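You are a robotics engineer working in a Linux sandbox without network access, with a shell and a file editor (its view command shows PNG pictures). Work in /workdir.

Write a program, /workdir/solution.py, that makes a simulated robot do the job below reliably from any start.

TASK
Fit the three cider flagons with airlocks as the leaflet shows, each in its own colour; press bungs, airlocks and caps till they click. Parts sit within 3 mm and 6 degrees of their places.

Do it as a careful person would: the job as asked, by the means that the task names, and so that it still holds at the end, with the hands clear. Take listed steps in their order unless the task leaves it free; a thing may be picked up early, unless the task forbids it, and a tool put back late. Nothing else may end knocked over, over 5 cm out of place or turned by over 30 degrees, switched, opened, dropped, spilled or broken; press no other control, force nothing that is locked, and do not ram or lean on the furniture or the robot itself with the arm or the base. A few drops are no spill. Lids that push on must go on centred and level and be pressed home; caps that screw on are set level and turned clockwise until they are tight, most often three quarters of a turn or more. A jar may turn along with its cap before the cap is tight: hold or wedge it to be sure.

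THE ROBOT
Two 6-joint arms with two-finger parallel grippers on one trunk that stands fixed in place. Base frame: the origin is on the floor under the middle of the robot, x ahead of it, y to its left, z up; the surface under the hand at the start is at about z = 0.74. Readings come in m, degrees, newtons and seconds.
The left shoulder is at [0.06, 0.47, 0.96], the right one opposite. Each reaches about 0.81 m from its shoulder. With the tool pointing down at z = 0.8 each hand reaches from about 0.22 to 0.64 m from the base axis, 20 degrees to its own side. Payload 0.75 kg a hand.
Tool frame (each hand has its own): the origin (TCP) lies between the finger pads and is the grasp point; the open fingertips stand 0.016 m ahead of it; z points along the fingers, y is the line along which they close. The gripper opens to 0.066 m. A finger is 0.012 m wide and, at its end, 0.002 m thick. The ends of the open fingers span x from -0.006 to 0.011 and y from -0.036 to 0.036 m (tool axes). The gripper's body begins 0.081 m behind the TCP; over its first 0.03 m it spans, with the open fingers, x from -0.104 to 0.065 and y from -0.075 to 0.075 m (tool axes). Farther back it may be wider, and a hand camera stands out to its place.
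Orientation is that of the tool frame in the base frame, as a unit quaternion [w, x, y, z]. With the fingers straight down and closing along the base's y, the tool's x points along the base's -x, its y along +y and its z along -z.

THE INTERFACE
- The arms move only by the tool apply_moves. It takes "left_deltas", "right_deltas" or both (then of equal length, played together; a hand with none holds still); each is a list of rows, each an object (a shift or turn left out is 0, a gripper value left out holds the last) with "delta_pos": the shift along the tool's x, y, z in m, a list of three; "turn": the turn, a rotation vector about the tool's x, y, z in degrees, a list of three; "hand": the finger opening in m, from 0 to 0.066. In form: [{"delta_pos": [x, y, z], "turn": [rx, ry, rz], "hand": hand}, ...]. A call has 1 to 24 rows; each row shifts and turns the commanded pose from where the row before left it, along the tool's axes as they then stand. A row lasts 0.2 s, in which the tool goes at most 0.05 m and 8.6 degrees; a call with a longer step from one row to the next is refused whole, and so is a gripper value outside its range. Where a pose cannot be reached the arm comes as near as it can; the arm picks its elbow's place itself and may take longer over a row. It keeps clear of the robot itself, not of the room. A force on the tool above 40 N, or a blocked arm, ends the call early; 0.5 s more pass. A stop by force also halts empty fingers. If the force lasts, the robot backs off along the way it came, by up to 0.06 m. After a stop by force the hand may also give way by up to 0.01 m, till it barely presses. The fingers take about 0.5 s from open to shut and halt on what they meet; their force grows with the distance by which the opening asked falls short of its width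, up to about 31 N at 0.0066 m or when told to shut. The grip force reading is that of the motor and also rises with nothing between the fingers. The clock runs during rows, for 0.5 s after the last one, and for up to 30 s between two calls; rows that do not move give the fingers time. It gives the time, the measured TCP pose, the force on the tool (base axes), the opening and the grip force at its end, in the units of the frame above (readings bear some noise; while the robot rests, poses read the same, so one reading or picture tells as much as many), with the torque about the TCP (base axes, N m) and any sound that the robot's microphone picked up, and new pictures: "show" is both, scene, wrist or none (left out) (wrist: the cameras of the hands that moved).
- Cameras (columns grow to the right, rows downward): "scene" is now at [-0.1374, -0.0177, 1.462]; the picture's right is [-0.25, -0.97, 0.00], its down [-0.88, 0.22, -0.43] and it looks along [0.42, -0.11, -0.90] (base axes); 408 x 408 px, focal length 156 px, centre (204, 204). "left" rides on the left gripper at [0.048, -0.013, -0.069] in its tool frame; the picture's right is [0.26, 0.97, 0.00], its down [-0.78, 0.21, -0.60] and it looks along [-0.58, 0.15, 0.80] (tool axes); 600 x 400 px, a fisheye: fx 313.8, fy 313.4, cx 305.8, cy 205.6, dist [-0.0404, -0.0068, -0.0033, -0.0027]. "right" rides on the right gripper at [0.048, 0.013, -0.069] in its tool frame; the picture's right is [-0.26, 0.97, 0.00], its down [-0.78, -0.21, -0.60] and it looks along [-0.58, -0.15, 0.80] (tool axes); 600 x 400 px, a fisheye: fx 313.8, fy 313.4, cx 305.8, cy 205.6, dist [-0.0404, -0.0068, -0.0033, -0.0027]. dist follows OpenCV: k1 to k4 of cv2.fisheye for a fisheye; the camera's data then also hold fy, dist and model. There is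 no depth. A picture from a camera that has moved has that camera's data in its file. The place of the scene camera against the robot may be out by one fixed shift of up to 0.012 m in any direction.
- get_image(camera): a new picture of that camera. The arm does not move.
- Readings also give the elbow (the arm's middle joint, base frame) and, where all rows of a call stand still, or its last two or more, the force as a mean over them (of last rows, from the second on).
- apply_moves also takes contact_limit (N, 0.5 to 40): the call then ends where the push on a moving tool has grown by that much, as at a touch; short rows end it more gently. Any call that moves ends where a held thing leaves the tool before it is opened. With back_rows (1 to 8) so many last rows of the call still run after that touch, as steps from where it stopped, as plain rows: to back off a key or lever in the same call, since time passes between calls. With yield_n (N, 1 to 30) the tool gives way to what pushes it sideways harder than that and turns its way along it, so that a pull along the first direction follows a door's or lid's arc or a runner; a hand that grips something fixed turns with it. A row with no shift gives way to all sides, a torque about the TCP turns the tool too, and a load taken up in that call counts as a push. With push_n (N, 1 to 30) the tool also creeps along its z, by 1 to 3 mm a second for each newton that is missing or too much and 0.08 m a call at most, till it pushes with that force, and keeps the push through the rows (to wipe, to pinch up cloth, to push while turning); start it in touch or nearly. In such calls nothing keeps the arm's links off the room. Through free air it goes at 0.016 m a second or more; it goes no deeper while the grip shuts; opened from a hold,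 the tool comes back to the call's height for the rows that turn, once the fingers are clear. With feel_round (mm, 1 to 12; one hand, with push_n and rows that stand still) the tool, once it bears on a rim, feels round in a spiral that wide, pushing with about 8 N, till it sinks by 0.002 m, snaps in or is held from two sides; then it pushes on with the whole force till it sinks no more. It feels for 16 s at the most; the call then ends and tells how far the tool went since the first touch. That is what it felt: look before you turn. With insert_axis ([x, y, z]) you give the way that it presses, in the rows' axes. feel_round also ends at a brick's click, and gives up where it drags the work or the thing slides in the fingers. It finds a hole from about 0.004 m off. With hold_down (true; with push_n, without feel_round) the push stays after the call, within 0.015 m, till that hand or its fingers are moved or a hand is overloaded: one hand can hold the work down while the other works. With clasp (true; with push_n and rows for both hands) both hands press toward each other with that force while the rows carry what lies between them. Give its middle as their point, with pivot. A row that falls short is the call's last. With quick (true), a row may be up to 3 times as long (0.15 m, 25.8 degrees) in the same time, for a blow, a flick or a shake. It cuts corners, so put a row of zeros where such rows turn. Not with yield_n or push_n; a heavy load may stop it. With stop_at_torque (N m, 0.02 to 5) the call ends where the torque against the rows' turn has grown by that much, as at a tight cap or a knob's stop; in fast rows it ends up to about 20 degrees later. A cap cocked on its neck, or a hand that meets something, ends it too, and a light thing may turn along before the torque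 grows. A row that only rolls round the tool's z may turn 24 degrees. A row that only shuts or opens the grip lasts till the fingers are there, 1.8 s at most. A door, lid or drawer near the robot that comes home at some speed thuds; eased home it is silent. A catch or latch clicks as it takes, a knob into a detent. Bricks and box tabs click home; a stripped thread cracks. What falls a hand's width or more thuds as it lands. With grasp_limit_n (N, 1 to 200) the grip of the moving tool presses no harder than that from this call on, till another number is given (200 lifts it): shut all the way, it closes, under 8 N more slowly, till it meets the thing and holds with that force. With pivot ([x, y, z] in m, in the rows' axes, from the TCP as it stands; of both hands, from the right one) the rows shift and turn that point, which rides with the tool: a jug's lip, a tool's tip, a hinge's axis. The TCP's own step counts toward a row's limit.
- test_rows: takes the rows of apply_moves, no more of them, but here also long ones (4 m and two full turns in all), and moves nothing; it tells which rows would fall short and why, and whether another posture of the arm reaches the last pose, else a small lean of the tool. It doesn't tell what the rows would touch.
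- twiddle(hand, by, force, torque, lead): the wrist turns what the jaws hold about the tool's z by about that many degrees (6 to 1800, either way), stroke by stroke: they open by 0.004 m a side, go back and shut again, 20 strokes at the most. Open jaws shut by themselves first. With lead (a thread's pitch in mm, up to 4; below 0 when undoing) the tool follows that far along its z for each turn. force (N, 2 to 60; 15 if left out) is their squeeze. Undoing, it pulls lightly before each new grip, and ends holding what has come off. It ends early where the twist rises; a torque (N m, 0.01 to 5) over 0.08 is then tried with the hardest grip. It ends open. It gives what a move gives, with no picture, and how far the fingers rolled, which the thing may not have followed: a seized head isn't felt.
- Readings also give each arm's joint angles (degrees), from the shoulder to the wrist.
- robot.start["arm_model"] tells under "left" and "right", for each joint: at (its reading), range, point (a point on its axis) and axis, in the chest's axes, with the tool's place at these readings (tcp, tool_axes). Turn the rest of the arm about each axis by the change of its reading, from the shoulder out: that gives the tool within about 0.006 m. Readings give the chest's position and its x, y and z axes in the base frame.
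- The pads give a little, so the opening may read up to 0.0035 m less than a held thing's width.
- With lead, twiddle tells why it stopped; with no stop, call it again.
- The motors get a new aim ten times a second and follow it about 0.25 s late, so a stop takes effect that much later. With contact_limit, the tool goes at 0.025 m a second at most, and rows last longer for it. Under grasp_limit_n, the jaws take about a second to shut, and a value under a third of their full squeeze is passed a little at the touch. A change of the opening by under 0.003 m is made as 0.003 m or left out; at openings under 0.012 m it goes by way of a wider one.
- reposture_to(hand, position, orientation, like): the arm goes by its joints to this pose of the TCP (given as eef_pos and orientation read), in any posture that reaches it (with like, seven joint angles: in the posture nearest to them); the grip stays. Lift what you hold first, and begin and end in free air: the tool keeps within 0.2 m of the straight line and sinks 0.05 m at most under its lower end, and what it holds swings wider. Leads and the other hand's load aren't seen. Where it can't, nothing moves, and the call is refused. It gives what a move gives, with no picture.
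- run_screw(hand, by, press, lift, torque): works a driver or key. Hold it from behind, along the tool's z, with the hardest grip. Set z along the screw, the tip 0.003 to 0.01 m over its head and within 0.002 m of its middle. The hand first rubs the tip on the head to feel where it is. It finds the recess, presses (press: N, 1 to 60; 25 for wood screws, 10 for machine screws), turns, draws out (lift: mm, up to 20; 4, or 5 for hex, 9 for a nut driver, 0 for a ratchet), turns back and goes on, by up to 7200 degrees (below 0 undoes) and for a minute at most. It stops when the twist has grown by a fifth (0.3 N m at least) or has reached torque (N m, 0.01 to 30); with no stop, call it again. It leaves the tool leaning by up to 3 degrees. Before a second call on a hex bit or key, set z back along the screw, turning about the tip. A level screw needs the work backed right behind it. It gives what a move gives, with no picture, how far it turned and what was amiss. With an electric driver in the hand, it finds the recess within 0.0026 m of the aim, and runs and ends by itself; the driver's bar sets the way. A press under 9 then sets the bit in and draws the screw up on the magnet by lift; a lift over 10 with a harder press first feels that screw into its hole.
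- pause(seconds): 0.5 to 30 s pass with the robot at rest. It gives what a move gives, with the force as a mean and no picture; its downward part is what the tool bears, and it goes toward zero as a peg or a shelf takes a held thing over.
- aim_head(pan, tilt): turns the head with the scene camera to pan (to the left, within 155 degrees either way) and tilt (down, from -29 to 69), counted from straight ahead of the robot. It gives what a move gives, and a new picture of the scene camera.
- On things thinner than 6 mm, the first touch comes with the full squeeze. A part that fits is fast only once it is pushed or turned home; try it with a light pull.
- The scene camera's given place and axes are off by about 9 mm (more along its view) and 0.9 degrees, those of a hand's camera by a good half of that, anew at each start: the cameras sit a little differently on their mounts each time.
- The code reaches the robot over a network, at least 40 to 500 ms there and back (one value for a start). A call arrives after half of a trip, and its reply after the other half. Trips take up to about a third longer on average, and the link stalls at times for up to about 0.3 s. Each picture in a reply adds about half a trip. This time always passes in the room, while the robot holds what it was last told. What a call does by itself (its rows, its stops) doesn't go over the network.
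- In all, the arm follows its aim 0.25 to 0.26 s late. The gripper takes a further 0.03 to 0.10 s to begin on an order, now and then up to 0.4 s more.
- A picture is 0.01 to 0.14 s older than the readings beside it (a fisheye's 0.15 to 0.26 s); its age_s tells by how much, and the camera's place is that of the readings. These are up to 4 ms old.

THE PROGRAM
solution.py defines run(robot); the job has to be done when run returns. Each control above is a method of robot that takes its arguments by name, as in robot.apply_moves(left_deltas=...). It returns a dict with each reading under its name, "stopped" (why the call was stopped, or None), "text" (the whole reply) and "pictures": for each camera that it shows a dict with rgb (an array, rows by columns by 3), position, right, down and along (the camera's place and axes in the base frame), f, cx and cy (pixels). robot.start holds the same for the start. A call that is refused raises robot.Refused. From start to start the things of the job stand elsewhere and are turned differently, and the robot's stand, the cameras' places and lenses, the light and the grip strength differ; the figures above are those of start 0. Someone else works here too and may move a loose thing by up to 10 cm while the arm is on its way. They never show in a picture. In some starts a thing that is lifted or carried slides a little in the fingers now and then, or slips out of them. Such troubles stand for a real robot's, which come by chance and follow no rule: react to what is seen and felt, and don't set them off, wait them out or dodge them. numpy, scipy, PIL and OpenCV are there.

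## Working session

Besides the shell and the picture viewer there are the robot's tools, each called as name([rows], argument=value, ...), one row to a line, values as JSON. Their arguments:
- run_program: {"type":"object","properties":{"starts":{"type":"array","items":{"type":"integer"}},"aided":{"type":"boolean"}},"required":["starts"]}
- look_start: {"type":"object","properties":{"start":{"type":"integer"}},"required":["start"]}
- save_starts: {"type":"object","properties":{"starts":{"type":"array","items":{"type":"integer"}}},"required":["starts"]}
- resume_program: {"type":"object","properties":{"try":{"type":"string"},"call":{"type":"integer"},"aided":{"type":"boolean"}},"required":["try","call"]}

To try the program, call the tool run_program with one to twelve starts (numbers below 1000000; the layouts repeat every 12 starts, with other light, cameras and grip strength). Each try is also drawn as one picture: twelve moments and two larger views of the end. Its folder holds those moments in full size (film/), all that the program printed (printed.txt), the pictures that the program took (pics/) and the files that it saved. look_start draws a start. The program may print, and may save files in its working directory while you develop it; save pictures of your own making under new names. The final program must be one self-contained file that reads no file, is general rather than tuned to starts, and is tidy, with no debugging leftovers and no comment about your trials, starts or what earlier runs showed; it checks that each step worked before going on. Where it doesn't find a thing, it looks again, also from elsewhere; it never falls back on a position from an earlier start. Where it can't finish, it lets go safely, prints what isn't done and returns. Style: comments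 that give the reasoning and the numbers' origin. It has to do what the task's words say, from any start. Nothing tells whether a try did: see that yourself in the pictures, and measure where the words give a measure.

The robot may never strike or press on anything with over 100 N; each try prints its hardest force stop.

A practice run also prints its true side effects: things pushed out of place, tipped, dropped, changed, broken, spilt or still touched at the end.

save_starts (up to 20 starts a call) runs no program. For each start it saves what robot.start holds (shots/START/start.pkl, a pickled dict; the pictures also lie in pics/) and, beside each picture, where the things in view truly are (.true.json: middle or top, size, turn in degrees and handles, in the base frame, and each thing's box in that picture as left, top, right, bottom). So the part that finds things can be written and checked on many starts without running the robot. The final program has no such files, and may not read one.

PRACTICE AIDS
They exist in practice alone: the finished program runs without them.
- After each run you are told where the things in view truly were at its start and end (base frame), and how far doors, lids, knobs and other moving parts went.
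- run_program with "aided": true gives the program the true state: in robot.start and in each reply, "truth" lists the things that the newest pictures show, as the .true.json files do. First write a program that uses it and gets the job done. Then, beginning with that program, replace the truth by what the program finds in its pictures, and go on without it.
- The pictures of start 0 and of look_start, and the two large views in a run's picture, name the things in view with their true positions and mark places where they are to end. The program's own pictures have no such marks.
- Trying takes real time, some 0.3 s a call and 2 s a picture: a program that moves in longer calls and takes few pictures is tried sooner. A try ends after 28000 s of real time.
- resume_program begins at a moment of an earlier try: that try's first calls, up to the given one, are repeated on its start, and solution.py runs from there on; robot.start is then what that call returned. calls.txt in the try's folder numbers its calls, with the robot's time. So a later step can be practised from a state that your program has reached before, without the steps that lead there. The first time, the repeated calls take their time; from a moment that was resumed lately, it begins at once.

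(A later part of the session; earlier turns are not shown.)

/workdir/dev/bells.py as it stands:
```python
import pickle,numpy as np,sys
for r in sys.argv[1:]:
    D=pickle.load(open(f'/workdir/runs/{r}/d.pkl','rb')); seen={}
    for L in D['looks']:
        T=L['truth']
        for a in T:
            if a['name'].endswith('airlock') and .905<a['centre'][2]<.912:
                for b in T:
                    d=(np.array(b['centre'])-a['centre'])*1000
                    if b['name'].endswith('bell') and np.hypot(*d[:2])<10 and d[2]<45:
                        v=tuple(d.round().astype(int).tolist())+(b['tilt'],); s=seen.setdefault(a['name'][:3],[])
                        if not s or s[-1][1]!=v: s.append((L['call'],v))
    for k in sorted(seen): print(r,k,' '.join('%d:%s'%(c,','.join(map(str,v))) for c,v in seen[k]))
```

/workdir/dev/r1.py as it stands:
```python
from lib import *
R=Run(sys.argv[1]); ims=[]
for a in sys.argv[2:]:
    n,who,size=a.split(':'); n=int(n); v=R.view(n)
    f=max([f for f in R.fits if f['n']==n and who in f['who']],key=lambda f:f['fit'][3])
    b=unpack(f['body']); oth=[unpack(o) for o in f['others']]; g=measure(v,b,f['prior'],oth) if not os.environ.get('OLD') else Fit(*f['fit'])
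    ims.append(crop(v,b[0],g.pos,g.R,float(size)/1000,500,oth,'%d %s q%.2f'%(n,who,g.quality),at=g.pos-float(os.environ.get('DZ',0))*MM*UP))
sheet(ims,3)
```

run_program(starts=[4,5,7,8,9,10], aided=true)

```text
start 4: the program ran to its end; ended at 1601 s after 912 calls; force stops 0; side effects: none; picture: runs/030_start4/film.png
truly, at the start (base frame, m): red neck ring middle [0.373, 0.087, 0.746], turned -84.0 degrees; float bell middle [0.385, -0.139, 0.761], turned 84.0 degrees; green neck ring middle [0.656, 0.262, 0.746], turned -32.0 degrees; float bell middle [0.335, -0.323, 0.761], turned -24.0 degrees; purple neck ring middle [0.357, 0.238, 0.746], turned 4.0 degrees; float bell middle [0.653, -0.459, 0.761], turned -157.0 degrees; red bung middle [0.638, 0.401, 0.753], turned 2.0 degrees; red airlock middle [0.408, -0.435, 0.757], turned 130.0 degrees; red dust cap middle [0.397, -0.059, 0.751], turned -127.0 degrees; green bung middle [0.585, 0.185, 0.753], turned 83.0 degrees; green airlock middle [0.39, -0.31, 0.757], turned -87.0 degrees; green dust cap middle [0.66, -0.238, 0.751], turned -13.0 degrees; purple bung middle [0.491, 0.328, 0.753], turned 31.0 degrees; purple airlock middle [0.635, -0.009, 0.757], turned 123.0 degrees; purple dust cap middle [0.593, -0.309, 0.751], turned -14.0 degrees; flagon carrier middle [0.5, -0.05, 0.81], turned -90.0 degrees
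truly, at the end (base frame, m): red neck ring middle [0.495, 0.055, 0.858], turned 43.0 degrees; float bell middle [0.498, -0.056, 0.932], turned 145.0 degrees; green neck ring middle [0.499, -0.055, 0.858], turned -25.0 degrees; float bell middle [0.5, -0.166, 0.932], turned 95.0 degrees; purple neck ring middle [0.5, -0.166, 0.858], turned -81.0 degrees; float bell middle [0.495, 0.053, 0.932], turned -51.0 degrees; red bung middle [0.495, 0.054, 0.879], turned -32.0 degrees; red airlock middle [0.495, 0.054, 0.909], turned -173.0 degrees; red dust cap middle [0.495, 0.054, 0.948], turned -142.0 degrees; green bung middle [0.498, -0.056, 0.879], turned 107.0 degrees; green airlock middle [0.498, -0.056, 0.909], turned -172.0 degrees; green dust cap middle [0.498, -0.056, 0.948], turned 9.0 degrees; purple bung middle [0.501, -0.166, 0.879], turned -36.0 degrees; purple airlock middle [0.501, -0.166, 0.909], turned 151.0 degrees; purple dust cap middle [0.501, -0.166, 0.948], turned 2.0 degrees

start 5: the program ran to its end; ended at 1178 s after 721 calls; force stops 0; side effects: none; picture: runs/030_start5/film.png
truly, at the start (base frame, m): red neck ring middle [0.316, 0.061, 0.746], turned 137.0 degrees; float bell middle [0.613, -0.13, 0.761], turned -65.0 degrees; green neck ring middle [0.469, 0.175, 0.746], turned -41.0 degrees; float bell middle [0.584, -0.297, 0.761], turned 159.0 degrees; purple neck ring middle [0.3, -0.055, 0.746], turned 87.0 degrees; float bell middle [0.613, -0.416, 0.761], turned 139.0 degrees; red bung middle [0.534, 0.392, 0.753], turned 140.0 degrees; red airlock middle [0.302, -0.136, 0.757], turned 135.0 degrees; red dust cap middle [0.539, -0.473, 0.751], turned -138.0 degrees; green bung middle [0.382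, 0.357, 0.753], turned 147.0 degrees; green airlock middle [0.402, -0.533, 0.757], turned 92.0 degrees; green dust cap middle [0.335, -0.34, 0.751], turned 99.0 degrees; purple bung middle [0.591, 0.177, 0.753], turned -147.0 degrees; purple airlock middle [0.329, -0.218, 0.757], turned -159.0 degrees; purple dust cap middle [0.31, -0.444, 0.751], turned 87.0 degrees; airlock stand middle [0.445, -0.42, 0.753], turned -90.0 degrees
truly, at the end (base frame, m): red neck ring middle [0.449, 0.011, 0.858], turned 80.0 degrees; float bell middle [0.449, -0.1, 0.932], turned -65.0 degrees; green neck ring middle [0.45, -0.1, 0.858], turned 3.0 degrees; float bell middle [0.449, -0.21, 0.932], turned 174.0 degrees; purple neck ring middle [0.449, -0.21, 0.858], turned 79.0 degrees; red bung middle [0.45, 0.01, 0.879], turned 34.0 degrees; red airlock middle [0.45, 0.01, 0.909], turned 45.0 degrees; red dust cap middle [0.45, 0.01, 0.948], turned -32.0 degrees; green bung middle [0.45, -0.1, 0.879], turned 34.0 degrees; green airlock middle [0.45, -0.1, 0.909], turned -154.0 degrees; green dust cap middle [0.45, -0.1, 0.948], turned -132.0 degrees; purple bung middle [0.45, -0.21, 0.879], turned 163.0 degrees; purple airlock middle [0.45, -0.21, 0.909], turned 167.0 degrees; purple dust cap middle [0.45, -0.21, 0.948], turned -108.0 degrees; airlock stand middle [0.445, -0.42, 0.753], turned -90.0 degrees

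start 7: the program ran to its end; ended at 489 s after 221 calls; force stops 3, the hardest at 45 N; side effects: ci ring purple is still touched; picture: runs/030_start7/film.png
truly, at the start (base frame, m): red neck ring middle [0.362, 0.049, 0.746], turned 127.0 degrees; float bell middle [0.358, -0.227, 0.761], turned -16.0 degrees; green neck ring middle [0.441, 0.369, 0.746], turned -85.0 degrees; float bell middle [0.573, -0.353, 0.761], turned 98.0 degrees; purple neck ring middle [0.64, -0.035, 0.746], turned -56.0 degrees; float bell middle [0.668, -0.289, 0.761], turned 67.0 degrees; red bung middle [0.497, 0.272, 0.753], turned -34.0 degrees; red airlock middle [0.628, -0.165, 0.757], turned 34.0 degrees; red dust cap middle [0.354, -0.343, 0.751], turned -43.0 degrees; green bung middle [0.396, 0.22, 0.753], turned -61.0 degrees; green airlock middle [0.479, -0.154, 0.757], turned -3.0 degrees; green dust cap middle [0.58, -0.263, 0.751], turned 145.0 degrees; purple bung middle [0.356, 0.452, 0.753], turned 43.0 degrees; purple airlock middle [0.503, -0.421, 0.757], turned -173.0 degrees; purple dust cap middle [0.397, -0.136, 0.751], turned -69.0 degrees; flagon carrier middle [0.5, 0.05, 0.81], turned -90.0 degrees
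truly, at the end (base frame, m): red neck ring middle [0.362, 0.049, 0.746], turned 127.0 degrees; float bell middle [0.358, -0.227, 0.761], turned -16.0 degrees; green neck ring middle [0.441, 0.369, 0.746], turned -85.0 degrees; float bell middle [0.573, -0.353, 0.761], turned 98.0 degrees; purple neck ring middle [0.332, -0.631, 1.113], turned -108.0 degrees; float bell middle [0.668, -0.289, 0.761], turned 67.0 degrees; red bung middle [0.497, 0.272, 0.753], turned -34.0 degrees; red airlock middle [0.628, -0.165, 0.757], turned 34.0 degrees; red dust cap middle [0.354, -0.343, 0.751], turned -43.0 degrees; green bung middle [0.396, 0.22, 0.753], turned -61.0 degrees; green airlock middle [0.384, -0.447, 0.757], turned 30.0 degrees; green dust cap middle [0.58, -0.263, 0.751], turned 145.0 degrees; purple bung middle [0.356, 0.452, 0.753], turned 43.0 degrees; purple airlock middle [0.503, -0.421, 0.757], turned -173.0 degrees; purple dust cap middle [0.397, -0.136, 0.751], turned -69.0 degrees

start 8: the program ran to its end; ended at 1002 s after 643 calls; force stops 0; side effects: none; picture: runs/030_start8/film.png
truly, at the start (base frame, m): red neck ring middle [0.427, 0.127, 0.746], turned 119.0 degrees; float bell middle [0.68, -0.583, 0.761], turned -75.0 degrees; green neck ring middle [0.325, -0.011, 0.746], turned -5.0 degrees; float bell middle [0.606, -0.547, 0.761], turned 20.0 degrees; purple neck ring middle [0.453, 0.026, 0.746], turned 159.0 degrees; float bell middle [0.567, -0.501, 0.761], turned -37.0 degrees; red bung middle [0.42, 0.263, 0.753], turned 153.0 degrees; red airlock middle [0.536, -0.745, 0.757], turned -76.0 degrees; red dust cap middle [0.59, -0.405, 0.751], turned -48.0 degrees; green bung middle [0.349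, -0.136, 0.753], turned 27.0 degrees; green airlock middle [0.514, -0.458, 0.757], turned 47.0 degrees; green dust cap middle [0.331, -0.486, 0.751], turned -172.0 degrees; purple bung middle [0.573, -0.248, 0.753], turned 99.0 degrees; purple airlock middle [0.294, -0.251, 0.757], turned -109.0 degrees; purple dust cap middle [0.365, -0.729, 0.751], turned 62.0 degrees; flagon carrier middle [0.45, -0.25, 0.81], turned -90.0 degrees
truly, at the end (base frame, m): red neck ring middle [0.45, -0.14, 0.858], turned 141.0 degrees; green neck ring middle [0.45, -0.25, 0.858], turned -35.0 degrees; float bell middle [0.449, -0.36, 0.932], turned 43.0 degrees; purple neck ring middle [0.449, -0.36, 0.858], turned 131.0 degrees; float bell middle [0.45, -0.25, 0.932], turned 0.0 degrees; red bung middle [0.45, -0.14, 0.879], turned -171.0 degrees; red dust cap middle [0.45, -0.14, 0.948], turned -11.0 degrees; green bung middle [0.45, -0.25, 0.879], turned 42.0 degrees; green airlock middle [0.45, -0.25, 0.909], turned 80.0 degrees; green dust cap middle [0.45, -0.25, 0.948], turned -14.0 degrees; purple bung middle [0.45, -0.36, 0.879], turned -14.0 degrees; purple airlock middle [0.45, -0.36, 0.909], turned -179.0 degrees; purple dust cap middle [0.45, -0.36, 0.948], turned -156.0 degrees; airlock stand middle [0.445, -0.57, 0.753], turned -90.0 degrees

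start 9: the program ran to its end; ended at 1556 s after 920 calls; force stops 0; side effects: none; picture: runs/030_start9/film.png
truly, at the start (base frame, m): red neck ring middle [0.352, 0.252, 0.746], turned 66.0 degrees; float bell middle [0.629, -0.216, 0.761], turned -99.0 degrees; green neck ring middle [0.374, 0.108, 0.746], turned -63.0 degrees; float bell middle [0.349, -0.352, 0.761], turned 122.0 degrees; purple neck ring middle [0.531, 0.272, 0.746], turned -63.0 degrees; float bell middle [0.364, -0.569, 0.761], turned -164.0 degrees; red bung middle [0.623, 0.136, 0.753], turned -56.0 degrees; red airlock middle [0.647, -0.596, 0.757], turned 76.0 degrees; red dust cap middle [0.741, -0.356, 0.751], turned -39.0 degrees; green bung middle [0.344, -0.087, 0.753], turned -116.0 degrees; green airlock middle [0.592, -0.484, 0.757], turned -156.0 degrees; green dust cap middle [0.513, -0.629, 0.751], turned -18.0 degrees; purple bung middle [0.708, 0.256, 0.753], turned 167.0 degrees; purple airlock middle [0.626, -0.05, 0.757], turned -51.0 degrees; purple dust cap middle [0.399, -0.222, 0.751], turned 59.0 degrees; flagon carrier middle [0.5, -0.15, 0.81], turned -90.0 degrees
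truly, at the end (base frame, m): red neck ring middle [0.497, -0.038, 0.858], turned 126.0 degrees; float bell middle [0.498, -0.149, 0.932], turned -122.0 degrees; green neck ring middle [0.497, -0.15, 0.858], turned -121.0 degrees; float bell middle [0.497, -0.259, 0.932], turned -126.0 degrees; purple neck ring middle [0.499, -0.259, 0.858], turned -130.0 degrees; float bell middle [0.496, -0.039, 0.932], turned -22.0 degrees; red bung middle [0.497, -0.039, 0.879], turned -41.0 degrees; red airlock middle [0.497, -0.039, 0.909], turned -171.0 degrees; red dust cap middle [0.497, -0.039, 0.948], turned -46.0 degrees; green bung middle [0.498, -0.149, 0.879], turned -94.0 degrees; green airlock middle [0.498, -0.149, 0.909], turned -168.0 degrees; green dust cap middle [0.498, -0.149, 0.948], turned 78.0 degrees; purple bung middle [0.498, -0.259, 0.879], turned 138.0 degrees; purple airlock middle [0.498, -0.259, 0.909], turned -151.0 degrees; purple dust cap middle [0.498, -0.259, 0.948], turned 66.0 degrees; airlock stand middle [0.495, -0.47, 0.753], turned -90.0 degrees

start 10: the program ran to its end; ended at 1282 s after 797 calls; force stops 2, the hardest at 40 N; side effects: none; picture: runs/030_start10/film.png
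truly, at the start (base frame, m): red neck ring middle [0.323, 0.224, 0.746], turned -134.0 degrees; float bell middle [0.487, -0.455, 0.761], turned 157.0 degrees; green neck ring middle [0.298, 0.382, 0.746], turned -79.0 degrees; float bell middle [0.551, -0.346, 0.761], turned 14.0 degrees; purple neck ring middle [0.572, 0.001, 0.746], turned -2.0 degrees; float bell middle [0.373, -0.29, 0.761], turned 46.0 degrees; red bung middle [0.667, 0.357, 0.753], turned 133.0 degrees; red airlock middle [0.574, -0.102, 0.757], turned 75.0 degrees; red dust cap middle [0.553, -0.228, 0.751], turned 126.0 degrees; green bung middle [0.569, 0.287, 0.753], turned 155.0 degrees; green airlock middle [0.577, -0.433, 0.757], turned -64.0 degrees; green dust cap middle [0.675, -0.234, 0.751], turned 1.0 degrees; purple bung middle [0.558, 0.212, 0.753], turned -36.0 degrees; purple airlock middle [0.304, -0.254, 0.757], turned -177.0 degrees; purple dust cap middle [0.33, -0.094, 0.751], turned -157.0 degrees; flagon carrier middle [0.45, 0.0, 0.81], turned -90.0 degrees
truly, at the end (base frame, m): red neck ring middle [0.452, 0.112, 0.858], turned 113.0 degrees; green neck ring middle [0.451, 0.003, 0.858], turned 124.0 degrees; purple neck ring middle [0.45, -0.109, 0.858], turned 104.0 degrees; float bell middle [0.451, 0.002, 0.932], turned 153.0 degrees; red bung middle [0.452, 0.111, 0.879], turned 118.0 degrees; red airlock middle [0.452, 0.111, 0.909], turned -156.0 degrees; red dust cap middle [0.452, 0.111, 0.948], turned 94.0 degrees; green bung middle [0.452, 0.001, 0.879], turned 93.0 degrees; green airlock middle [0.452, 0.001, 0.909], turned -157.0 degrees; green dust cap middle [0.452, 0.001, 0.948], turned 34.0 degrees; purple bung middle [0.451, -0.108,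 0.879], turned -6.0 degrees; purple airlock middle [0.451, -0.108, 0.909], turned -118.0 degrees; purple dust cap middle [0.451, -0.108, 0.948], turned -96.0 degrees
```

```bash
cd /workdir/runs; for s in 4 5 7 8 9 10; do echo == $s; grep -E "PRINT|Trace|real|REACH|!!" 030_start$s/log.txt | grep -v "snap None" | cut -c1-170; grep -c snap 030_start$s/log.txt; done; cd ..; python dev/bells.py 030_start{4,5,8,9,10} | cut -c1-150
```

```text
== 4
114 PRINT moving the purple airlock: the purple airlock is not where it was
912 PRINT all three airlocks are fitted
912 real time 1011.4167671203613
9
== 5
439 PRINT fitting the red airlock: the red airlock is not where it was
721 PRINT all three airlocks are fitted
721 real time 778.6919820308685
9
== 7
107 PRINT stopped: there is no place to put the purple ring down
125 PRINT sliding the carrier: the grip on the carrier failed
130   !! None stopped in row 10 (right hand): the force on the tool passed its limit at 42 N (the readin 
130 PRINT sliding the carrier: stopped in row 10 (right hand): the force on the tool passed its limit at 42 N (the readings are from after the stop); the commanded pose i
150 PRINT sliding the carrier: the grip on the carrier failed
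168 PRINT sliding the carrier: the grip on the carrier failed
173   !! None stopped in row 8 (right hand): the force on the tool passed its limit at 45 N (the reading 
173 PRINT sliding the carrier: stopped in row 8 (right hand): the force on the tool passed its limit at 45 N (the readings are from after the stop); the commanded pose is
193 PRINT sliding the carrier: the grip on the carrier failed
212 PRINT sliding the carrier: the grip on the carrier failed
217   !! None stopped in row 9 (right hand): the force on the tool passed its limit at 40 N (the reading 
217 PRINT sliding the carrier: stopped in row 9 (right hand): the force on the tool passed its limit at 40 N (the readings are from after the stop); the commanded pose is
221 PRINT not done: red ring, green ring, purple ring, red bung, green bung, purple bung, red airlock, green airlock, purple airlock, white bell, white bell, white bell, 
221 real time 340.20692777633667
0
== 8
80 PRINT fitting the purple ring: the purple ring has been moved
643 PRINT all three airlocks are fitted
643 real time 680.9108030796051
9
== 9
868 PRINT fitting the red cap: the red cap sits wrongly
920 PRINT all three airlocks are fitted
920 real time 978.3075864315033
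9
== 10
452 PRINT fitting the red airlock: the red airlock has turned in the fingers
733   !! snap, pop None 
739   !! None stopped in row 3 (left hand): the force on the tool passed its limit at 40 N (the readings 
739 PRINT fitting the red cap: stopped in row 3 (left hand): the force on the tool passed its limit at 40 N (the readings are from after the stop); the commanded pose is 
760 PRINT fitting the red cap: no click yet
776 PRINT fitting the red cap: no click yet
794   !! None stopped in row 3 (left hand): the force on the tool passed its limit at 40 N (the readings 
794 PRINT fitting the red cap: stopped in row 3 (left hand): the force on the tool passed its limit at 40 N (the readings are from after the stop); the commanded pose is 
797 PRINT not done: a click on the red flagon
797 real time 826.280689239502
9
030_start4 gre 686:-1,1,29,1 692:0,0,34,1 695:0,0,23,0
030_start4 pur 727:0,-1,30,1 732:-1,1,33,1 735:-1,0,23,0
030_start4 red 770:0,-1,30,1 776:-1,0,31,1 779:-1,-1,23,0
030_start5 gre 525:-1,-1,34,1 530:-1,0,34,1 533:-1,0,23,0
030_start5 pur 557:0,0,33,0 560:0,0,23,0 666:-1,0,23,0
030_start5 red 595:-1,0,32,1 598:-1,-1,23,0
030_start8 gre 448:1,1,32,0 450:-1,-1,33,1 456:0,0,33,1 459:0,0,23,0
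030_start8 pur 489:0,0,33,0 492:-1,0,23,0
030_start8 red 517:-1,0,33,1 523:0,0,23,0
030_start9 gre 621:0,0,34,0 624:0,0,23,0
030_start9 pur 656:-1,0,32,1 659:-1,0,23,0
030_start9 red 701:-2,-1,23,4 704:0,-1,32,1 710:0,0,32,2 716:-1,0,33,0 719:-1,0,23,0
030_start10 gre 523:0,1,33,1 526:0,1,23,0 639:-1,1,23,0
030_start10 pur 553:0,0,33,0 556:0,0,23,0 763:0,-1,23,0
030_start10 red 594:1,0,34,0 597:1,0,23,0 708:0,0,23,0 717:1,0,23,0 744:0,-1,23,0
```

```bash
cd /workdir/runs; awk '$1>=712 && $1<=760' 030_start10/log.txt | cut -c1-150 | grep -v see_row; echo;  awk '$1>=440 && $1<=456' 030_start10/log.txt | cut -c1-150 | grep -v see_row; echo; awk '$1>=848 && $1<=890' 030_start9/log.txt | cut -c1-150 | grep -v see_row
```

```text
712        go1 z 974.2 miss [0.5 0.4 5. ] F [ 0.3 -1.3 -0.2] 
713        go1 z 974.2 miss [ 1.3 -0.  -2.5] F [ -7.7 -11.4  -2.2] 
714        go1 z 974.2 miss [ 0.3 -0.2 -1.3] F [13.  21.6  2.3] 
715        go1 z 970.7 miss [0.6 0.2 0.9] F [13.6 20.3  2.6] 
716        go1 z 969.2 miss [0.6 0.2 1.6] F [ 5.4  9.3 -0.4] 
717      v132 see_held red cap q 0.83 n 106 moved [ 0.  0. -0.] 0.1° est-true [ 1.8 -2.4  3.5] ttilt 0
717    line_up off 0.6 in 1.9
719 press red cap clock 1168.3
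719 arrive left lean 10 roll 0 cost 0.0 q [-42  31  61  -1  78  -3] clock 1168.3
724      v133 see_fitted red cap q 0.78 n 139 moved [ 0.7 -0.2 -0.2] 0.4° est-true [2.1 3.5 3.3] ttilt 0
725        go6 z 993.0 miss [ 0.  -0.4 -2.4] F [10.1 -8.2  4.5] 
726        go1 z 987.0 miss [-0.2 -0.4  1.8] F [ 13.3 -12.6   3. ] 
727        go1 z 987.0 miss [-0.2 -0.3  2. ] F [ 5.6 -5.2 -0.3] 
728        go1 z 987.0 miss [ 0.4 -0.  -0.2] F [ 14.1 -13.5   3.9] 
729        go1 z 982.0 miss [-0.5 -0.4 -0.2] F [ 9.8 -9.8  6.2] 
730        push [456.2 111.9 981.6] F [ 6.7 -6.2  7.7]
731        push [455.7 112.6 981.5] F [ 1.8 -2.6  6.4]
732        push [455.1 112.9 981.1] F [ 0.2 -0.6  7. ]
733   !! snap, pop None 
733        push [455.3 112.8 980.3] F [ 6.8 -6.5 15. ]
734        push [454.1 113.5 980.4] F [ 1.2 -1.5 14.5]
735        push [454.2 113.4 980.2] F [ 6.9 -5.9 20.1]
736        push [454.3 113.4 980.1] F [ 8.  -7.3 24.5]
737        push [454.4 113.3 980. ] F [ 9.9 -9.2 30.4]
738        push [454.4 113.4 980. ] F [ 4.6 -4.5 29.4]
739   !! None stopped in row 3 (left hand): the force on the tool passed its limit at 40 N (the readings 
739 PRINT fitting the red cap: stopped in row 3 (left hand): the force on the tool passed its limit at 40 N (the readings are from after the stop); th
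740 press red cap clock 1202.6
740 arrive left lean 10 roll 0 cost 0.0 q [-41  30  63  -4  77  14] clock 1202.6
744      v134 see_fitted red cap q 0.81 n 145 moved [ 0.4 -0.1 -1.5] 0.9° est-true [1.2 2.8 3.4] ttilt 0
745        go6 z 993.4 miss [ 0.4 -0.5 -4.1] F [ 9.  -8.3  4.3] 
746        go1 z 987.4 miss [ 0.1 -0.4  0.1] F [ 12.1 -10.6   2.5] 
747        go1 z 982.4 miss [ 0.3 -0.7 -0.7] F [ 12.3 -10.4   0.7] 
748        push [455.3 111.2 981.7] F [ 7.9 -7.4  1. ]
749        push [454.4 112.1 980.7] F [ 8.5 -7.8  2.5]
750        push [453.9 112.8 980.3] F [ 5.6 -5.6  5.5]
751        push [453.8 113.  980.3] F [ 11.7 -10.8  11.8]
752        push [452.8 114.1 980.9] F [-2.4  1.6  6.4]
753        push [452.9 114.2 980.8] F [ 5.4 -4.9 12.7]
754        push [453.1 114.  980.6] F [ 4.8 -4.9 15.9]
755        push [452.9 114.1 980.6] F [10.2 -9.8 22.1]
756        push [452.6 114.5 980.6] F [ 5.8 -6.1 22.2]
757        push [452.6 114.6 980.5] F [ 12.1 -11.   29.1]
758        push [452.2 114.6 980.2] F [ 12.4 -11.8  32.4]
760 PRINT fitting the red cap: no click yet
760 press red cap clock 1229.2
760 arrive left lean 10 roll 0 cost 0.0 q [-43  30  63   1  78 -19] clock 1229.2

440        go5 z 791.1 miss [-3.7 -0.5 -6. ] F [-10.3  -5.2   2.8] 
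441      v82 see_loose red airlock q 0.78 n 309 moved [-0.2 -0.1  2.8] 0.2° est-true [ 1.1 -2.5  2.8] ttilt 90
442        go1 z 781.7 miss [-1.7  0.5 -3.9] F [-5.4 -3.4  3.2] 
443        go1 z 781.7 miss [1.  0.7 1.1] F [-4.1 -2.1 -5.2] 
444        go1 z 781.7 miss [ 0.6 -1.1 -1.4] F [20.6 10.4 -4.1] 
445        go1 z 781.7 miss [ 0.3 -0.4 -1. ] F [-7.9 -3.5 -0.6] 
446        go1 z 771.8 miss [-0.2  0.1 -1.2] F [-9.8 -5.9  2.9] 
447        grip 32.4 33.2
449      v83 see_held red airlock q 0.63 n 230 moved [ 0.1  0.7 -0.2] 1.7° est-true [ 1.2 -2.2  3.2] ttilt 90
449      v83 see_held red airlock q 0.59 n 254 moved [ 0.1  0.4 -0.2] 0.4° est-true [ 1.1 -2.5  3.2] ttilt 90
449      v83 see_held red airlock q 0.59 n 255 moved [-0.3  1.5 -5.5] 12.2° est-true [ 1.2 -2.5  3.2] ttilt 90
449      v83 see_held red airlock q 0.59 n 254 moved [0.8 0.3 5.1] 11.7° est-true [ 1.1 -2.5  3.2] ttilt 90
449      v83 see_held red airlock q 0.37 n 131 moved [-0.7 -1.1 -9.8] 11.3° est-true [ 0.8 -7.2  3.8] ttilt 90
449      v83 see_held red airlock q 0.64 n 130 moved [2.2 8.8 3.4] 6.8° est-true [ 1.6  5.  -3.7] ttilt 90
449      v83 see_held red airlock q 0.32 n 110 moved [ -1.6  -1.5 -11.3] 11.6° est-true [ -0.3 -10.7   6.7] ttilt 90
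449      v83 see_held red airlock q 0.55 n 109 moved [2.3 7.7 8.9] 4.8° est-true [ 0.5  1.8 -3. ] ttilt 90
449      v83 see_held red airlock q 0.23 n 91 moved [-3.4 -9.8 -3.1] 2.8° est-true [ -2.7 -23.   18.5] ttilt 90
449      v83 see_held red airlock q 0.34 n 112 moved [2.1 6.4 8.3] 3.9° est-true [-1.1 -2.6 -7.9] ttilt 90
449      v83 see_held red airlock q 0.18 n 80 moved [0.4 0.1 0.9] 3.2° est-true [  0.1 -17.6  25.3] ttilt 90
449      v83 see_held red airlock q 0.31 n 121 moved [1.3 0.8 2.1] 8.1° est-true [ -3.3 -12.  -17.5] ttilt 90
449      v83 see_held red airlock q 0.21 n 56 moved [ -0.9  -0.6 -11. ] 3.9° est-true [ -2.2 -23.2  15.1] ttilt 90
449      v83 see_held red airlock q 0.23 n 110 moved [2.9 2.4 8.2] 6.6° est-true [ -3.3 -14.8 -14. ] ttilt 90
449 insert 2 clock 747.9
449 arrive right lean -40 roll 4 cost 7.8 q [ 54  52  37   9  50 163] clock 747.9
452      v84 see_held red airlock q 0.56 n 137 moved [-1.8 -0.4  2. ] 0.1° est-true [ 0.1 -3.1 -5.4] ttilt 31
452      v84 see_held red airlock q 0.50 n 181 moved [-2.4 -3.5  2. ] 8.9° est-true [-0.4 -6.2 -5.4] ttilt 31
452      v84 see_held red airlock q 0.73 n 245 moved [0.6 4.  6.8] 17.7° est-true [-0.1 -4.5  2.6] ttilt 31
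452    line_up off 42.2 in -52.6
452 PRINT fitting the red airlock: the red airlock has turned in the fingers
452 insert 2 clock 758.3
452 arrive right lean -70 roll -0 cost 0.7 q [ 69  54  51 -74  52 -86] clock 758.3
455      v85 see_held red airlock q 0.71 n 250 moved [ 0.1  0.2 -0.3] 0.4° est-true [ 0.5 -3.6  1.2] ttilt 1
455    line_up off 18.4 in -32.1
456        go4 z 966.9 miss [-1.1  0.4 -1.9] F [ -5.8 -14.9   0.2] 

848      v141 see_held red cap q 0.86 n 119 moved [ 0.1 -0.2  0.2] 0.6° est-true [7.  9.  2.1] ttilt 0
848 insert 2 clock 1418.7
848 arrive right lean 40 roll 1 cost 1.6 q [ 52  32  72 -32  44  38] clock 1418.7
850      v142 see_held red cap q 0.60 n 83 moved [ 0.  -0.  -0.1] 0.1° est-true [ 2.7  9.5 -0.3] ttilt 1
850      v142 see_held red cap q 0.60 n 83 moved [ 0.  -0.  -0.1] 0.1° est-true [ 2.7  9.5 -0.3] ttilt 1
850      v142 see_held red cap q 0.57 n 79 moved [-0.4 -0.2  0.4] 11.9° est-true [ 2.6  9.5 -0.2] ttilt 1
850      v142 see_held red cap q 0.59 n 81 moved [ 0.3  0.1 -0.7] 12.0° est-true [ 2.7  9.5 -0.3] ttilt 1
850      v142 see_held red cap q 0.31 n 51 moved [-4.4 -1.7  0.1] 11.9° est-true [-1.   8.1 -0.9] ttilt 1
850      v142 see_held red cap q 0.60 n 82 moved [ 0.5  0.2 -1.4] 23.7° est-true [ 2.8  9.6 -0.5] ttilt 1
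850      v142 see_held red cap q 0.32 n 55 moved [-0.7  0.3 -5.7] 6.8° est-true [ 3.2 10.3 -7. ] ttilt 1
850      v142 see_held red cap q 0.24 n 33 moved [ 0.8  0.3 -7.1] 29.2° est-true [ 3.2  9.6 -5.6] ttilt 1
850      v142 see_held red cap q 0.27 n 37 moved [-3.8 -0.2 -0.2] 2.5° est-true [ 0.6 10.  -1.7] ttilt 1
850      v142 see_held red cap q 0.18 n 27 moved [ -5.7  -3.2 -10.6] 7.0° est-true [-3.3  6.1 -8.5] ttilt 1
850      v142 see_held red cap q 0.34 n 61 moved [-2.9 -0.3 -0.4] 10.8° est-true [ 2.1 10.2 -1.9] ttilt 1
850      v142 see_held red cap q 0.31 n 41 moved [ 2.5  0.  -6.9] 14.1° est-true [ 5.1  9.5 -4.3] ttilt 1
850      v142 see_held red cap q 0.31 n 44 moved [-3.8 -0.6  1.5] 0.4° est-true [ 1.7 10.1  0.1] ttilt 1
850      v142 see_held red cap q 0.32 n 41 moved [ 1.6 -1.  -8.2] 5.4° est-true [ 4.6  8.6 -5.1] ttilt 1
850    line_up off 29.1 in -52.4
851        go6 z 980.6 miss [-1.6 -0.1  1.6] F [-7.6 -8.1  0.8] 
852        go1 z 973.6 miss [-1.2 -1.4 -2.9] F [1.3 3.6 4.2] 
853        go1 z 973.6 miss [-0.7 -1.1 -0.8] F [ -9.3 -12.5  -1.4] 
854        go1 z 973.6 miss [-0.1  0.3  0.2] F [-0.9 -2.1 -2.8] 
855      v143 see_held red cap q 0.57 n 80 moved [-1.9 -0.6  2.2] 3.3° est-true [1.6 8.9 1.9] ttilt 0
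855      v143 see_held red cap q 0.56 n 78 moved [-2.  -0.6  2.3] 3.5° est-true [1.5 8.9 2. ] ttilt 0
855      v143 see_held red cap q 0.58 n 81 moved [-2.4 -0.8  2.8] 8.5° est-true [1.5 8.9 2.1] ttilt 0
855      v143 see_held red cap q 0.56 n 78 moved [-1.6 -0.5  1.8] 15.3° est-true [1.5 8.9 2. ] ttilt 0
855      v143 see_held red cap q 0.40 n 57 moved [-2.5 -1.1  2.4] 13.0° est-true [1.9 8.8 1.3] ttilt 0
855      v143 see_held red cap q 0.36 n 47 moved [ 4.3  2.5 -7.8] 11.9° est-true [ 7.3 11.8 -7. ] ttilt 0
855      v143 see_held red cap q 0.31 n 50 moved [-2.8 -0.5  0.7] 2.3° est-true [ 2.1  9.6 -0.6] ttilt 0
855      v143 see_held red cap q 0.22 n 30 moved [-0.3  0.2  2.9] 28.9° est-true [2.6 9.4 4.3] ttilt 0
855      v143 see_held red cap q 0.32 n 44 moved [-2.4 -0.4 -2.7] 2.5° est-true [ 3. 10. -4.] ttilt 0
855      v143 see_held red cap q 0.22 n 28 moved [-0.3 -0.9  0. ] 2.6° est-true [2.7 8.4 2. ] ttilt 0
855      v143 see_held red cap q 0.34 n 47 moved [-2.5 -0.6  0.3] 7.5° est-true [ 3.5  9.9 -1. ] ttilt 0
855      v143 see_held red cap q 0.23 n 30 moved [-2.5 -1.9 -2.2] 7.7° est-true [0.6 7.4 0.3] ttilt 0
855      v143 see_held red cap q 0.35 n 49 moved [-3.8 -1.3  1.2] 2.3° est-true [ 2.8  9.5 -0. ] ttilt 0
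855      v143 see_held red cap q 0.31 n 41 moved [-1.9 -2.4 -3.6] 3.3° est-true [ 1.4  7.  -0.5] ttilt 0
855    line_up off 1.1 in -7.7
856        go1 z 968.2 miss [-0.8 -0.2 -0.2] F [ -9.3 -11.7  -2.6] 
857        go1 z 968.2 miss [-0.1  0.4 -0.8] F [ -9.6 -12.1  -2.6] 
858        go1 z 968.2 miss [-1.  -1.  -1.4] F [ 1.8  0.8 -7.6] 
859        go1 z 968.2 miss [-1.  -0.4 -0.7] F [11.9 14.6  0. ] 
860        go1 z 968.2 miss [-0.5  0.2  0.4] F [ -8.6 -11.7  -2.2] 
861        go1 z 964.7 miss [-0.3  0.  -0.4] F [-0.1 -0.2  3.3] 
862        go1 z 963.2 miss [ 0.1 -0.2 -0.9] F [ -7.6 -10.3  -1.1] 
863      v144 see_held red cap q 0.53 n 74 moved [ 0.  0. -0.] 0.1° est-true [1.3 8.8 2.1] ttilt 4
863      v144 see_held red cap q 0.64 n 89 moved [ 1.7  0.6 -2.3] 3.4° est-true [ 3.   9.4 -0.2] ttilt 4
863      v144 see_held red cap q 0.65 n 90 moved [ 1.8  0.6 -1.4] 15.3° est-true [ 3.   9.4 -0.2] ttilt 4
863      v144 see_held red cap q 0.65 n 90 moved [ 1.4  0.5 -3.2] 8.8° est-true [ 3.   9.4 -0.1] ttilt 4
863      v144 see_held red cap q 0.38 n 65 moved [-2.  -0.1 -0.7] 19.6° est-true [-0.6  8.7 -0.4] ttilt 4
863      v144 see_held red cap q 0.22 n 30 moved [1.3 0.4 1. ] 7.8° est-true [3.3 9.4 4.8] ttilt 4
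863      v144 see_held red cap q 0.33 n 56 moved [-4.  -1.7  3. ] 5.3° est-true [-2.4  7.2  2.4] ttilt 4
863      v144 see_held red cap q 0.24 n 25 moved [4.9 1.1 4.9] 3.2° est-true [ 7.4 10.4  9.5] ttilt 4
863      v144 see_held red cap q 0.33 n 46 moved [-4. -2.  3.] 0.7° est-true [-2.   7.2  1.7] ttilt 4
863      v144 see_held red cap q 0.25 n 28 moved [1.2 0.6 3.2] 2.8° est-true [ 4.4 10.1  8.3] ttilt 4
863      v144 see_held red cap q 0.31 n 44 moved [-1.8 -0.1  2.7] 0.9° est-true [0.8 9.3 0.7] ttilt 4
863      v144 see_held red cap q 0.21 n 25 moved [-3.1 -2.  -4.6] 9.6° est-true [0.9 7.9 0.9] ttilt 4
863      v144 see_held red cap q 0.32 n 54 moved [-5.4 -2.5  7.8] 7.5° est-true [-2.2  7.3  5.3] ttilt 4
863      v144 see_held red cap q 0.22 n 29 moved [-4.8 -3.4 -5.1] 3.8° est-true [-0.   6.8  0.6] ttilt 4
863    line_up off 0.9 in 6.9
865 press red cap clock 1453.8
865 arrive right lean 25 roll 0 cost 0.3 q [47 39 50 -6 66 -3] clock 1453.8
868      v145 see_fitted red cap q 0.81 n 129 moved [-4.5  2.9  6.8] 1.1° est-true [ 3.7 10.1 -0.8] ttilt 0
868 PRINT fitting the red cap: the red cap sits wrongly
868 take red cap [500.7 -29.9 948.2] clock 1457.9
868 arrive left lean -91 roll -0 cost 1.7 q [-57  43  88 142  49  26] clock 1457.9
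873      v146 see_loose red cap q 0.84 n 130 moved [ 0.3 -2.8 -0.5] 0.8° est-true [ 4.   7.3 -1.3] ttilt 0
874        go6 z 965.2 miss [-0.1  0.5 -1.1] F [-6.8  9.4  3.1] 
875      v147 see_loose red cap q 0.87 n 138 moved [-0.3 -0.4  0.1] 0.2° est-true [ 3.7  6.9 -1.2] ttilt 0
876        go1 z 956.3 miss [-0.   0.1 -1.7] F [-6.3  8.7  3.7] 
877        go1 z 956.3 miss [-0.   0.1 -0.5] F [ 0.   0.5 -0.8] 
878        go1 z 947.3 miss [-0.6 -0.5 -0.5] F [-2.5  3.1  3.5] 
879        grip 39.1 19.0
881      v148 see_held red cap q 0.79 n 101 moved [ 0.6 -0.5  0.4] 0.2° est-true [ 3.8  6.  -1.3] ttilt 1
881 insert 2 clock 1487.5
881 arrive left lean -90 roll -0 cost 0.6 q [-57  42  87 141  46  27] clock 1487.5
883      v149 see_held red cap q 0.73 n 100 moved [ 0.  0. -0.] 0.1° est-true [ 3.3  6.6 -1.2] ttilt 1
883    line_up off 40.1 in -35.0
884        go6 z 966.5 miss [-0.4 -0.1 -1.9] F [-7.8  9.9  2.8] 
885        go1 z 959.5 miss [ 0.2 -0.1 -1.8] F [-4.8  9.9  3.7] 
886        go1 z 959.5 miss [ 0.5  1.  -2.4] F [-0.8  1.5 -0.7] 
887        go1 z 959.5 miss [-0.4 -0.4 -1. ] F [-0.3  2.2 -0.2] 
888      v150 see_held red cap q 0.80 n 109 moved [-0. -0. -0.] 0.1° est-true [ 3.7  6.7 -1. ] ttilt 0
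888    line_up off 0.4 in -4.2
889        go1 z 956.1 miss [-0.3 -0.3  2.1] F [ 1.9 -1.2  3.4] 
890        go1 z 956.1 miss [-0.4 -0.6  0.7] F [-0.1 -1.4  3.6] 
```

```bash
cd /workdir/runs; awk '$1>=40 && $1<=131' 030_start7/log.txt | cut -c1-170 | grep -v "go[0-9]"
```

```text
44 row [496.3  56.5 880. ] 0.5729886522509221 ['purple', 'green', 'red'] [(array([ 492., -270.]), 0), (array([836.3, -12.7]), -4)] [array([ 0.1, -0. , -0.2,  0.7,  0.1, -
44 prepare ring clock 77.1
44 swing -1 70 row [496.3  56.5 880. ] yaw 0.6 clock 77.1
44 arrive right lean 60 roll 7 cost 5.3 q [  58   41  106 -104   45  151] clock 77.1
50        grip 13.0 30.2
66 find_row  clock 137.5
73 found row [459.6  66.  880. ] -11.5405432737021
73 take green airlock [ 479.4 -152.   757. ] clock 157.1
73 arrive right lean -5 roll -7 cost 5.3 q [36 62 44 -3 83 41] clock 157.1
77      v20 see_loose green airlock q 0.98 n 273 moved [-1.3 -1.9  2.6] 0.4° est-true [-1.   0.1  2.6] ttilt 90
79      v21 see_loose green airlock q 0.83 n 274 moved [-0.2  0.   2.8] 0.4° est-true [-1.1  0.1  2.8] ttilt 90
85        grip 7.5 29.7
87      v22 see_held green airlock q 0.82 n 251 moved [ 0.3 -0.1  0.9] 0.3° est-true [-1.  -0.1  2. ] ttilt 89
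87 put_down [ 380. -450.  757.] clock 194.6
87 arrive right lean -5 roll -7 cost 0.2 q [ -1  26 117   0  46  60] clock 194.6
93 take purple ring [639.6 -29.8 746. ] clock 205.2
93 arrive right lean 50 roll 0 cost 7.4 q [ 39  68  48 -28  16  33] clock 205.2
96      v23 see_loose purple ring q 0.97 n 189 moved [-1.7 -3.9  3.8] 0.1° est-true [-2.1  1.3  3.8] ttilt 0
98      v24 see_loose purple ring q 0.92 n 208 moved [-0.   0.3  4.2] 0.0° est-true [-2.1  1.6  4.2] ttilt 0
105        grip 55.0 17.6
107      v25 see_held purple ring q 0.90 n 161 moved [ 0.3 -0.1  0.1] 0.2° est-true [-2.2  1.8  4.4] ttilt 0
107 put_down [ 530. -510.  746.] clock 229.3
107 PRINT stopped: there is no place to put the purple ring down
107 put_down None clock 229.3
107 swing -1 -72 row [459.6  66.  880. ] yaw -11.5 clock 229.3
107 arrive right lean 55 roll 7 cost 3.6 q [ 68  41 100 -77  55 142] clock 229.3
116        grip 53.2 30.4
118 find_row  clock 248.3
125 found row [459.8  66.1 880. ] -11.437863026681587
125 PRINT sliding the carrier: the grip on the carrier failed
125 swing -1 -72 row [459.8  66.1 880. ] yaw -11.4 clock 265.8
125 arrive right lean -50 roll -7 cost 3.9 q [ 67  40 101 -73  50 -42] clock 265.8
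130   !! None stopped in row 10 (right hand): the force on the tool passed its limit at 42 N (the readin 
130 PRINT sliding the carrier: stopped in row 10 (right hand): the force on the tool passed its limit at 42 N (the readings are from after the stop); the commanded pose i
131 swing -1 -72 row [459.8  66.1 880. ] yaw -11.4 clock 286.4
131 arrive right lean -25 roll -7 cost 4.5 q [ 58  34  98 -36  38 -82] clock 286.4
```

View /workdir/runs/030_start7/film.png

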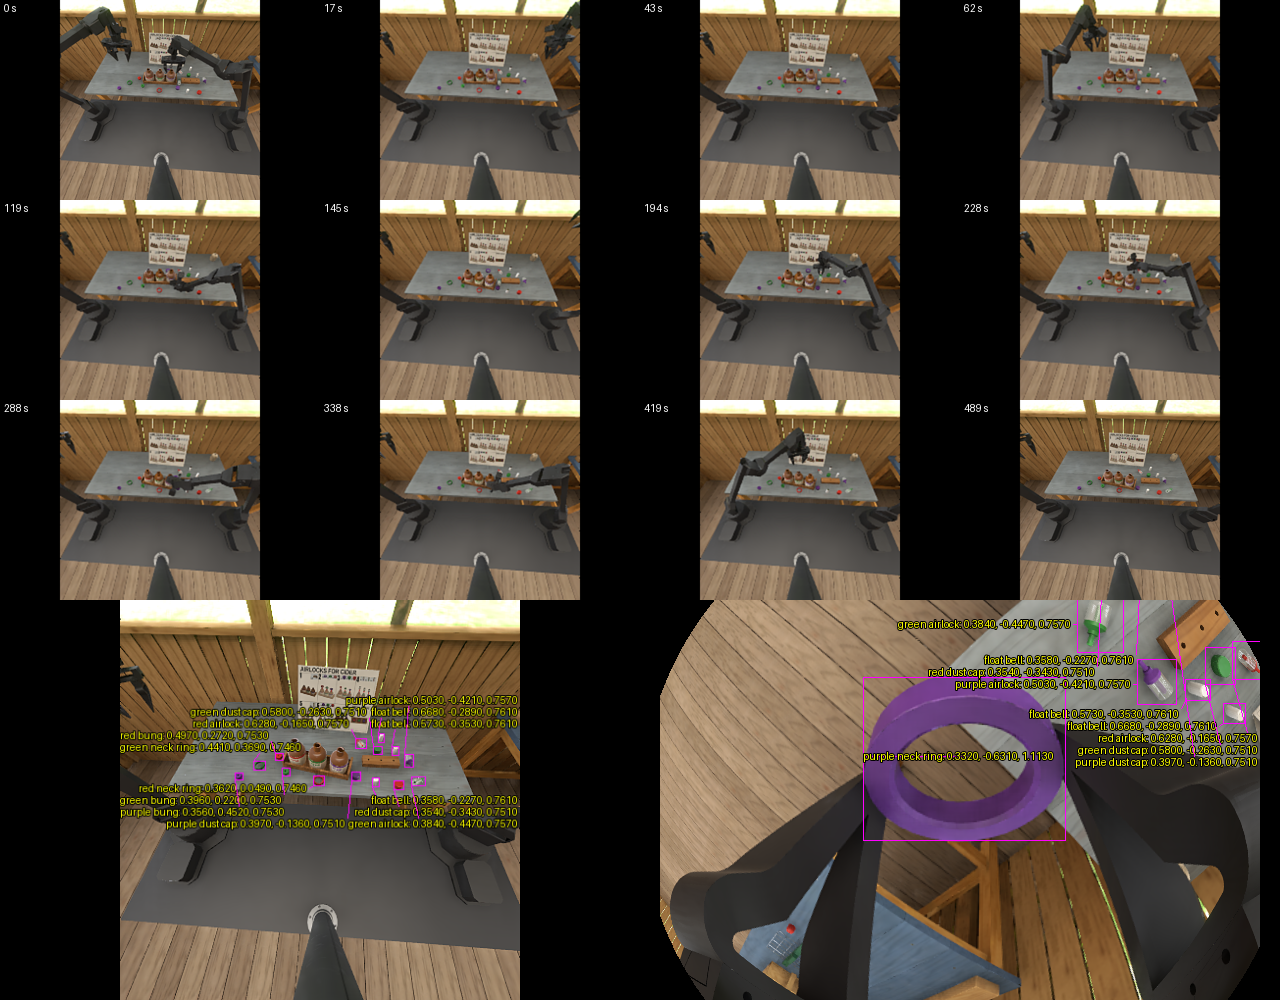

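```bash
cd /workdir/runs; awk '$1>=848 && $1<=870' 030_start9/log.txt | cut -c1-150 | grep see_row; cd ../dev; python r1.py 030_start9 142:held:50 143:held:50 144:held:50 143:row:90 144:row:90 145:fitted:50
```

```text
850      v142 see_row brown flagon q 0.83 n 381 moved [-0.9  1.   0. ] 0.3° est-true [1.6 8.6 0. ] ttilt 0
855      v143 see_row brown flagon q 0.82 n 278 moved [-0.1  0.1  0.4] 0.1° est-true [1.4 8.7 0.4] ttilt 0
863      v144 see_row brown flagon q 0.80 n 329 moved [ 0.5 -0.3  0.3] 0.2° est-true [2.  8.4 0.7] ttilt 0
868      v145 see_row brown flagon q 0.70 n 55 moved [ 4.9 -1.5 -6.6] 0.6° est-true [ 6.9  6.9 -6.6] ttilt 0
```

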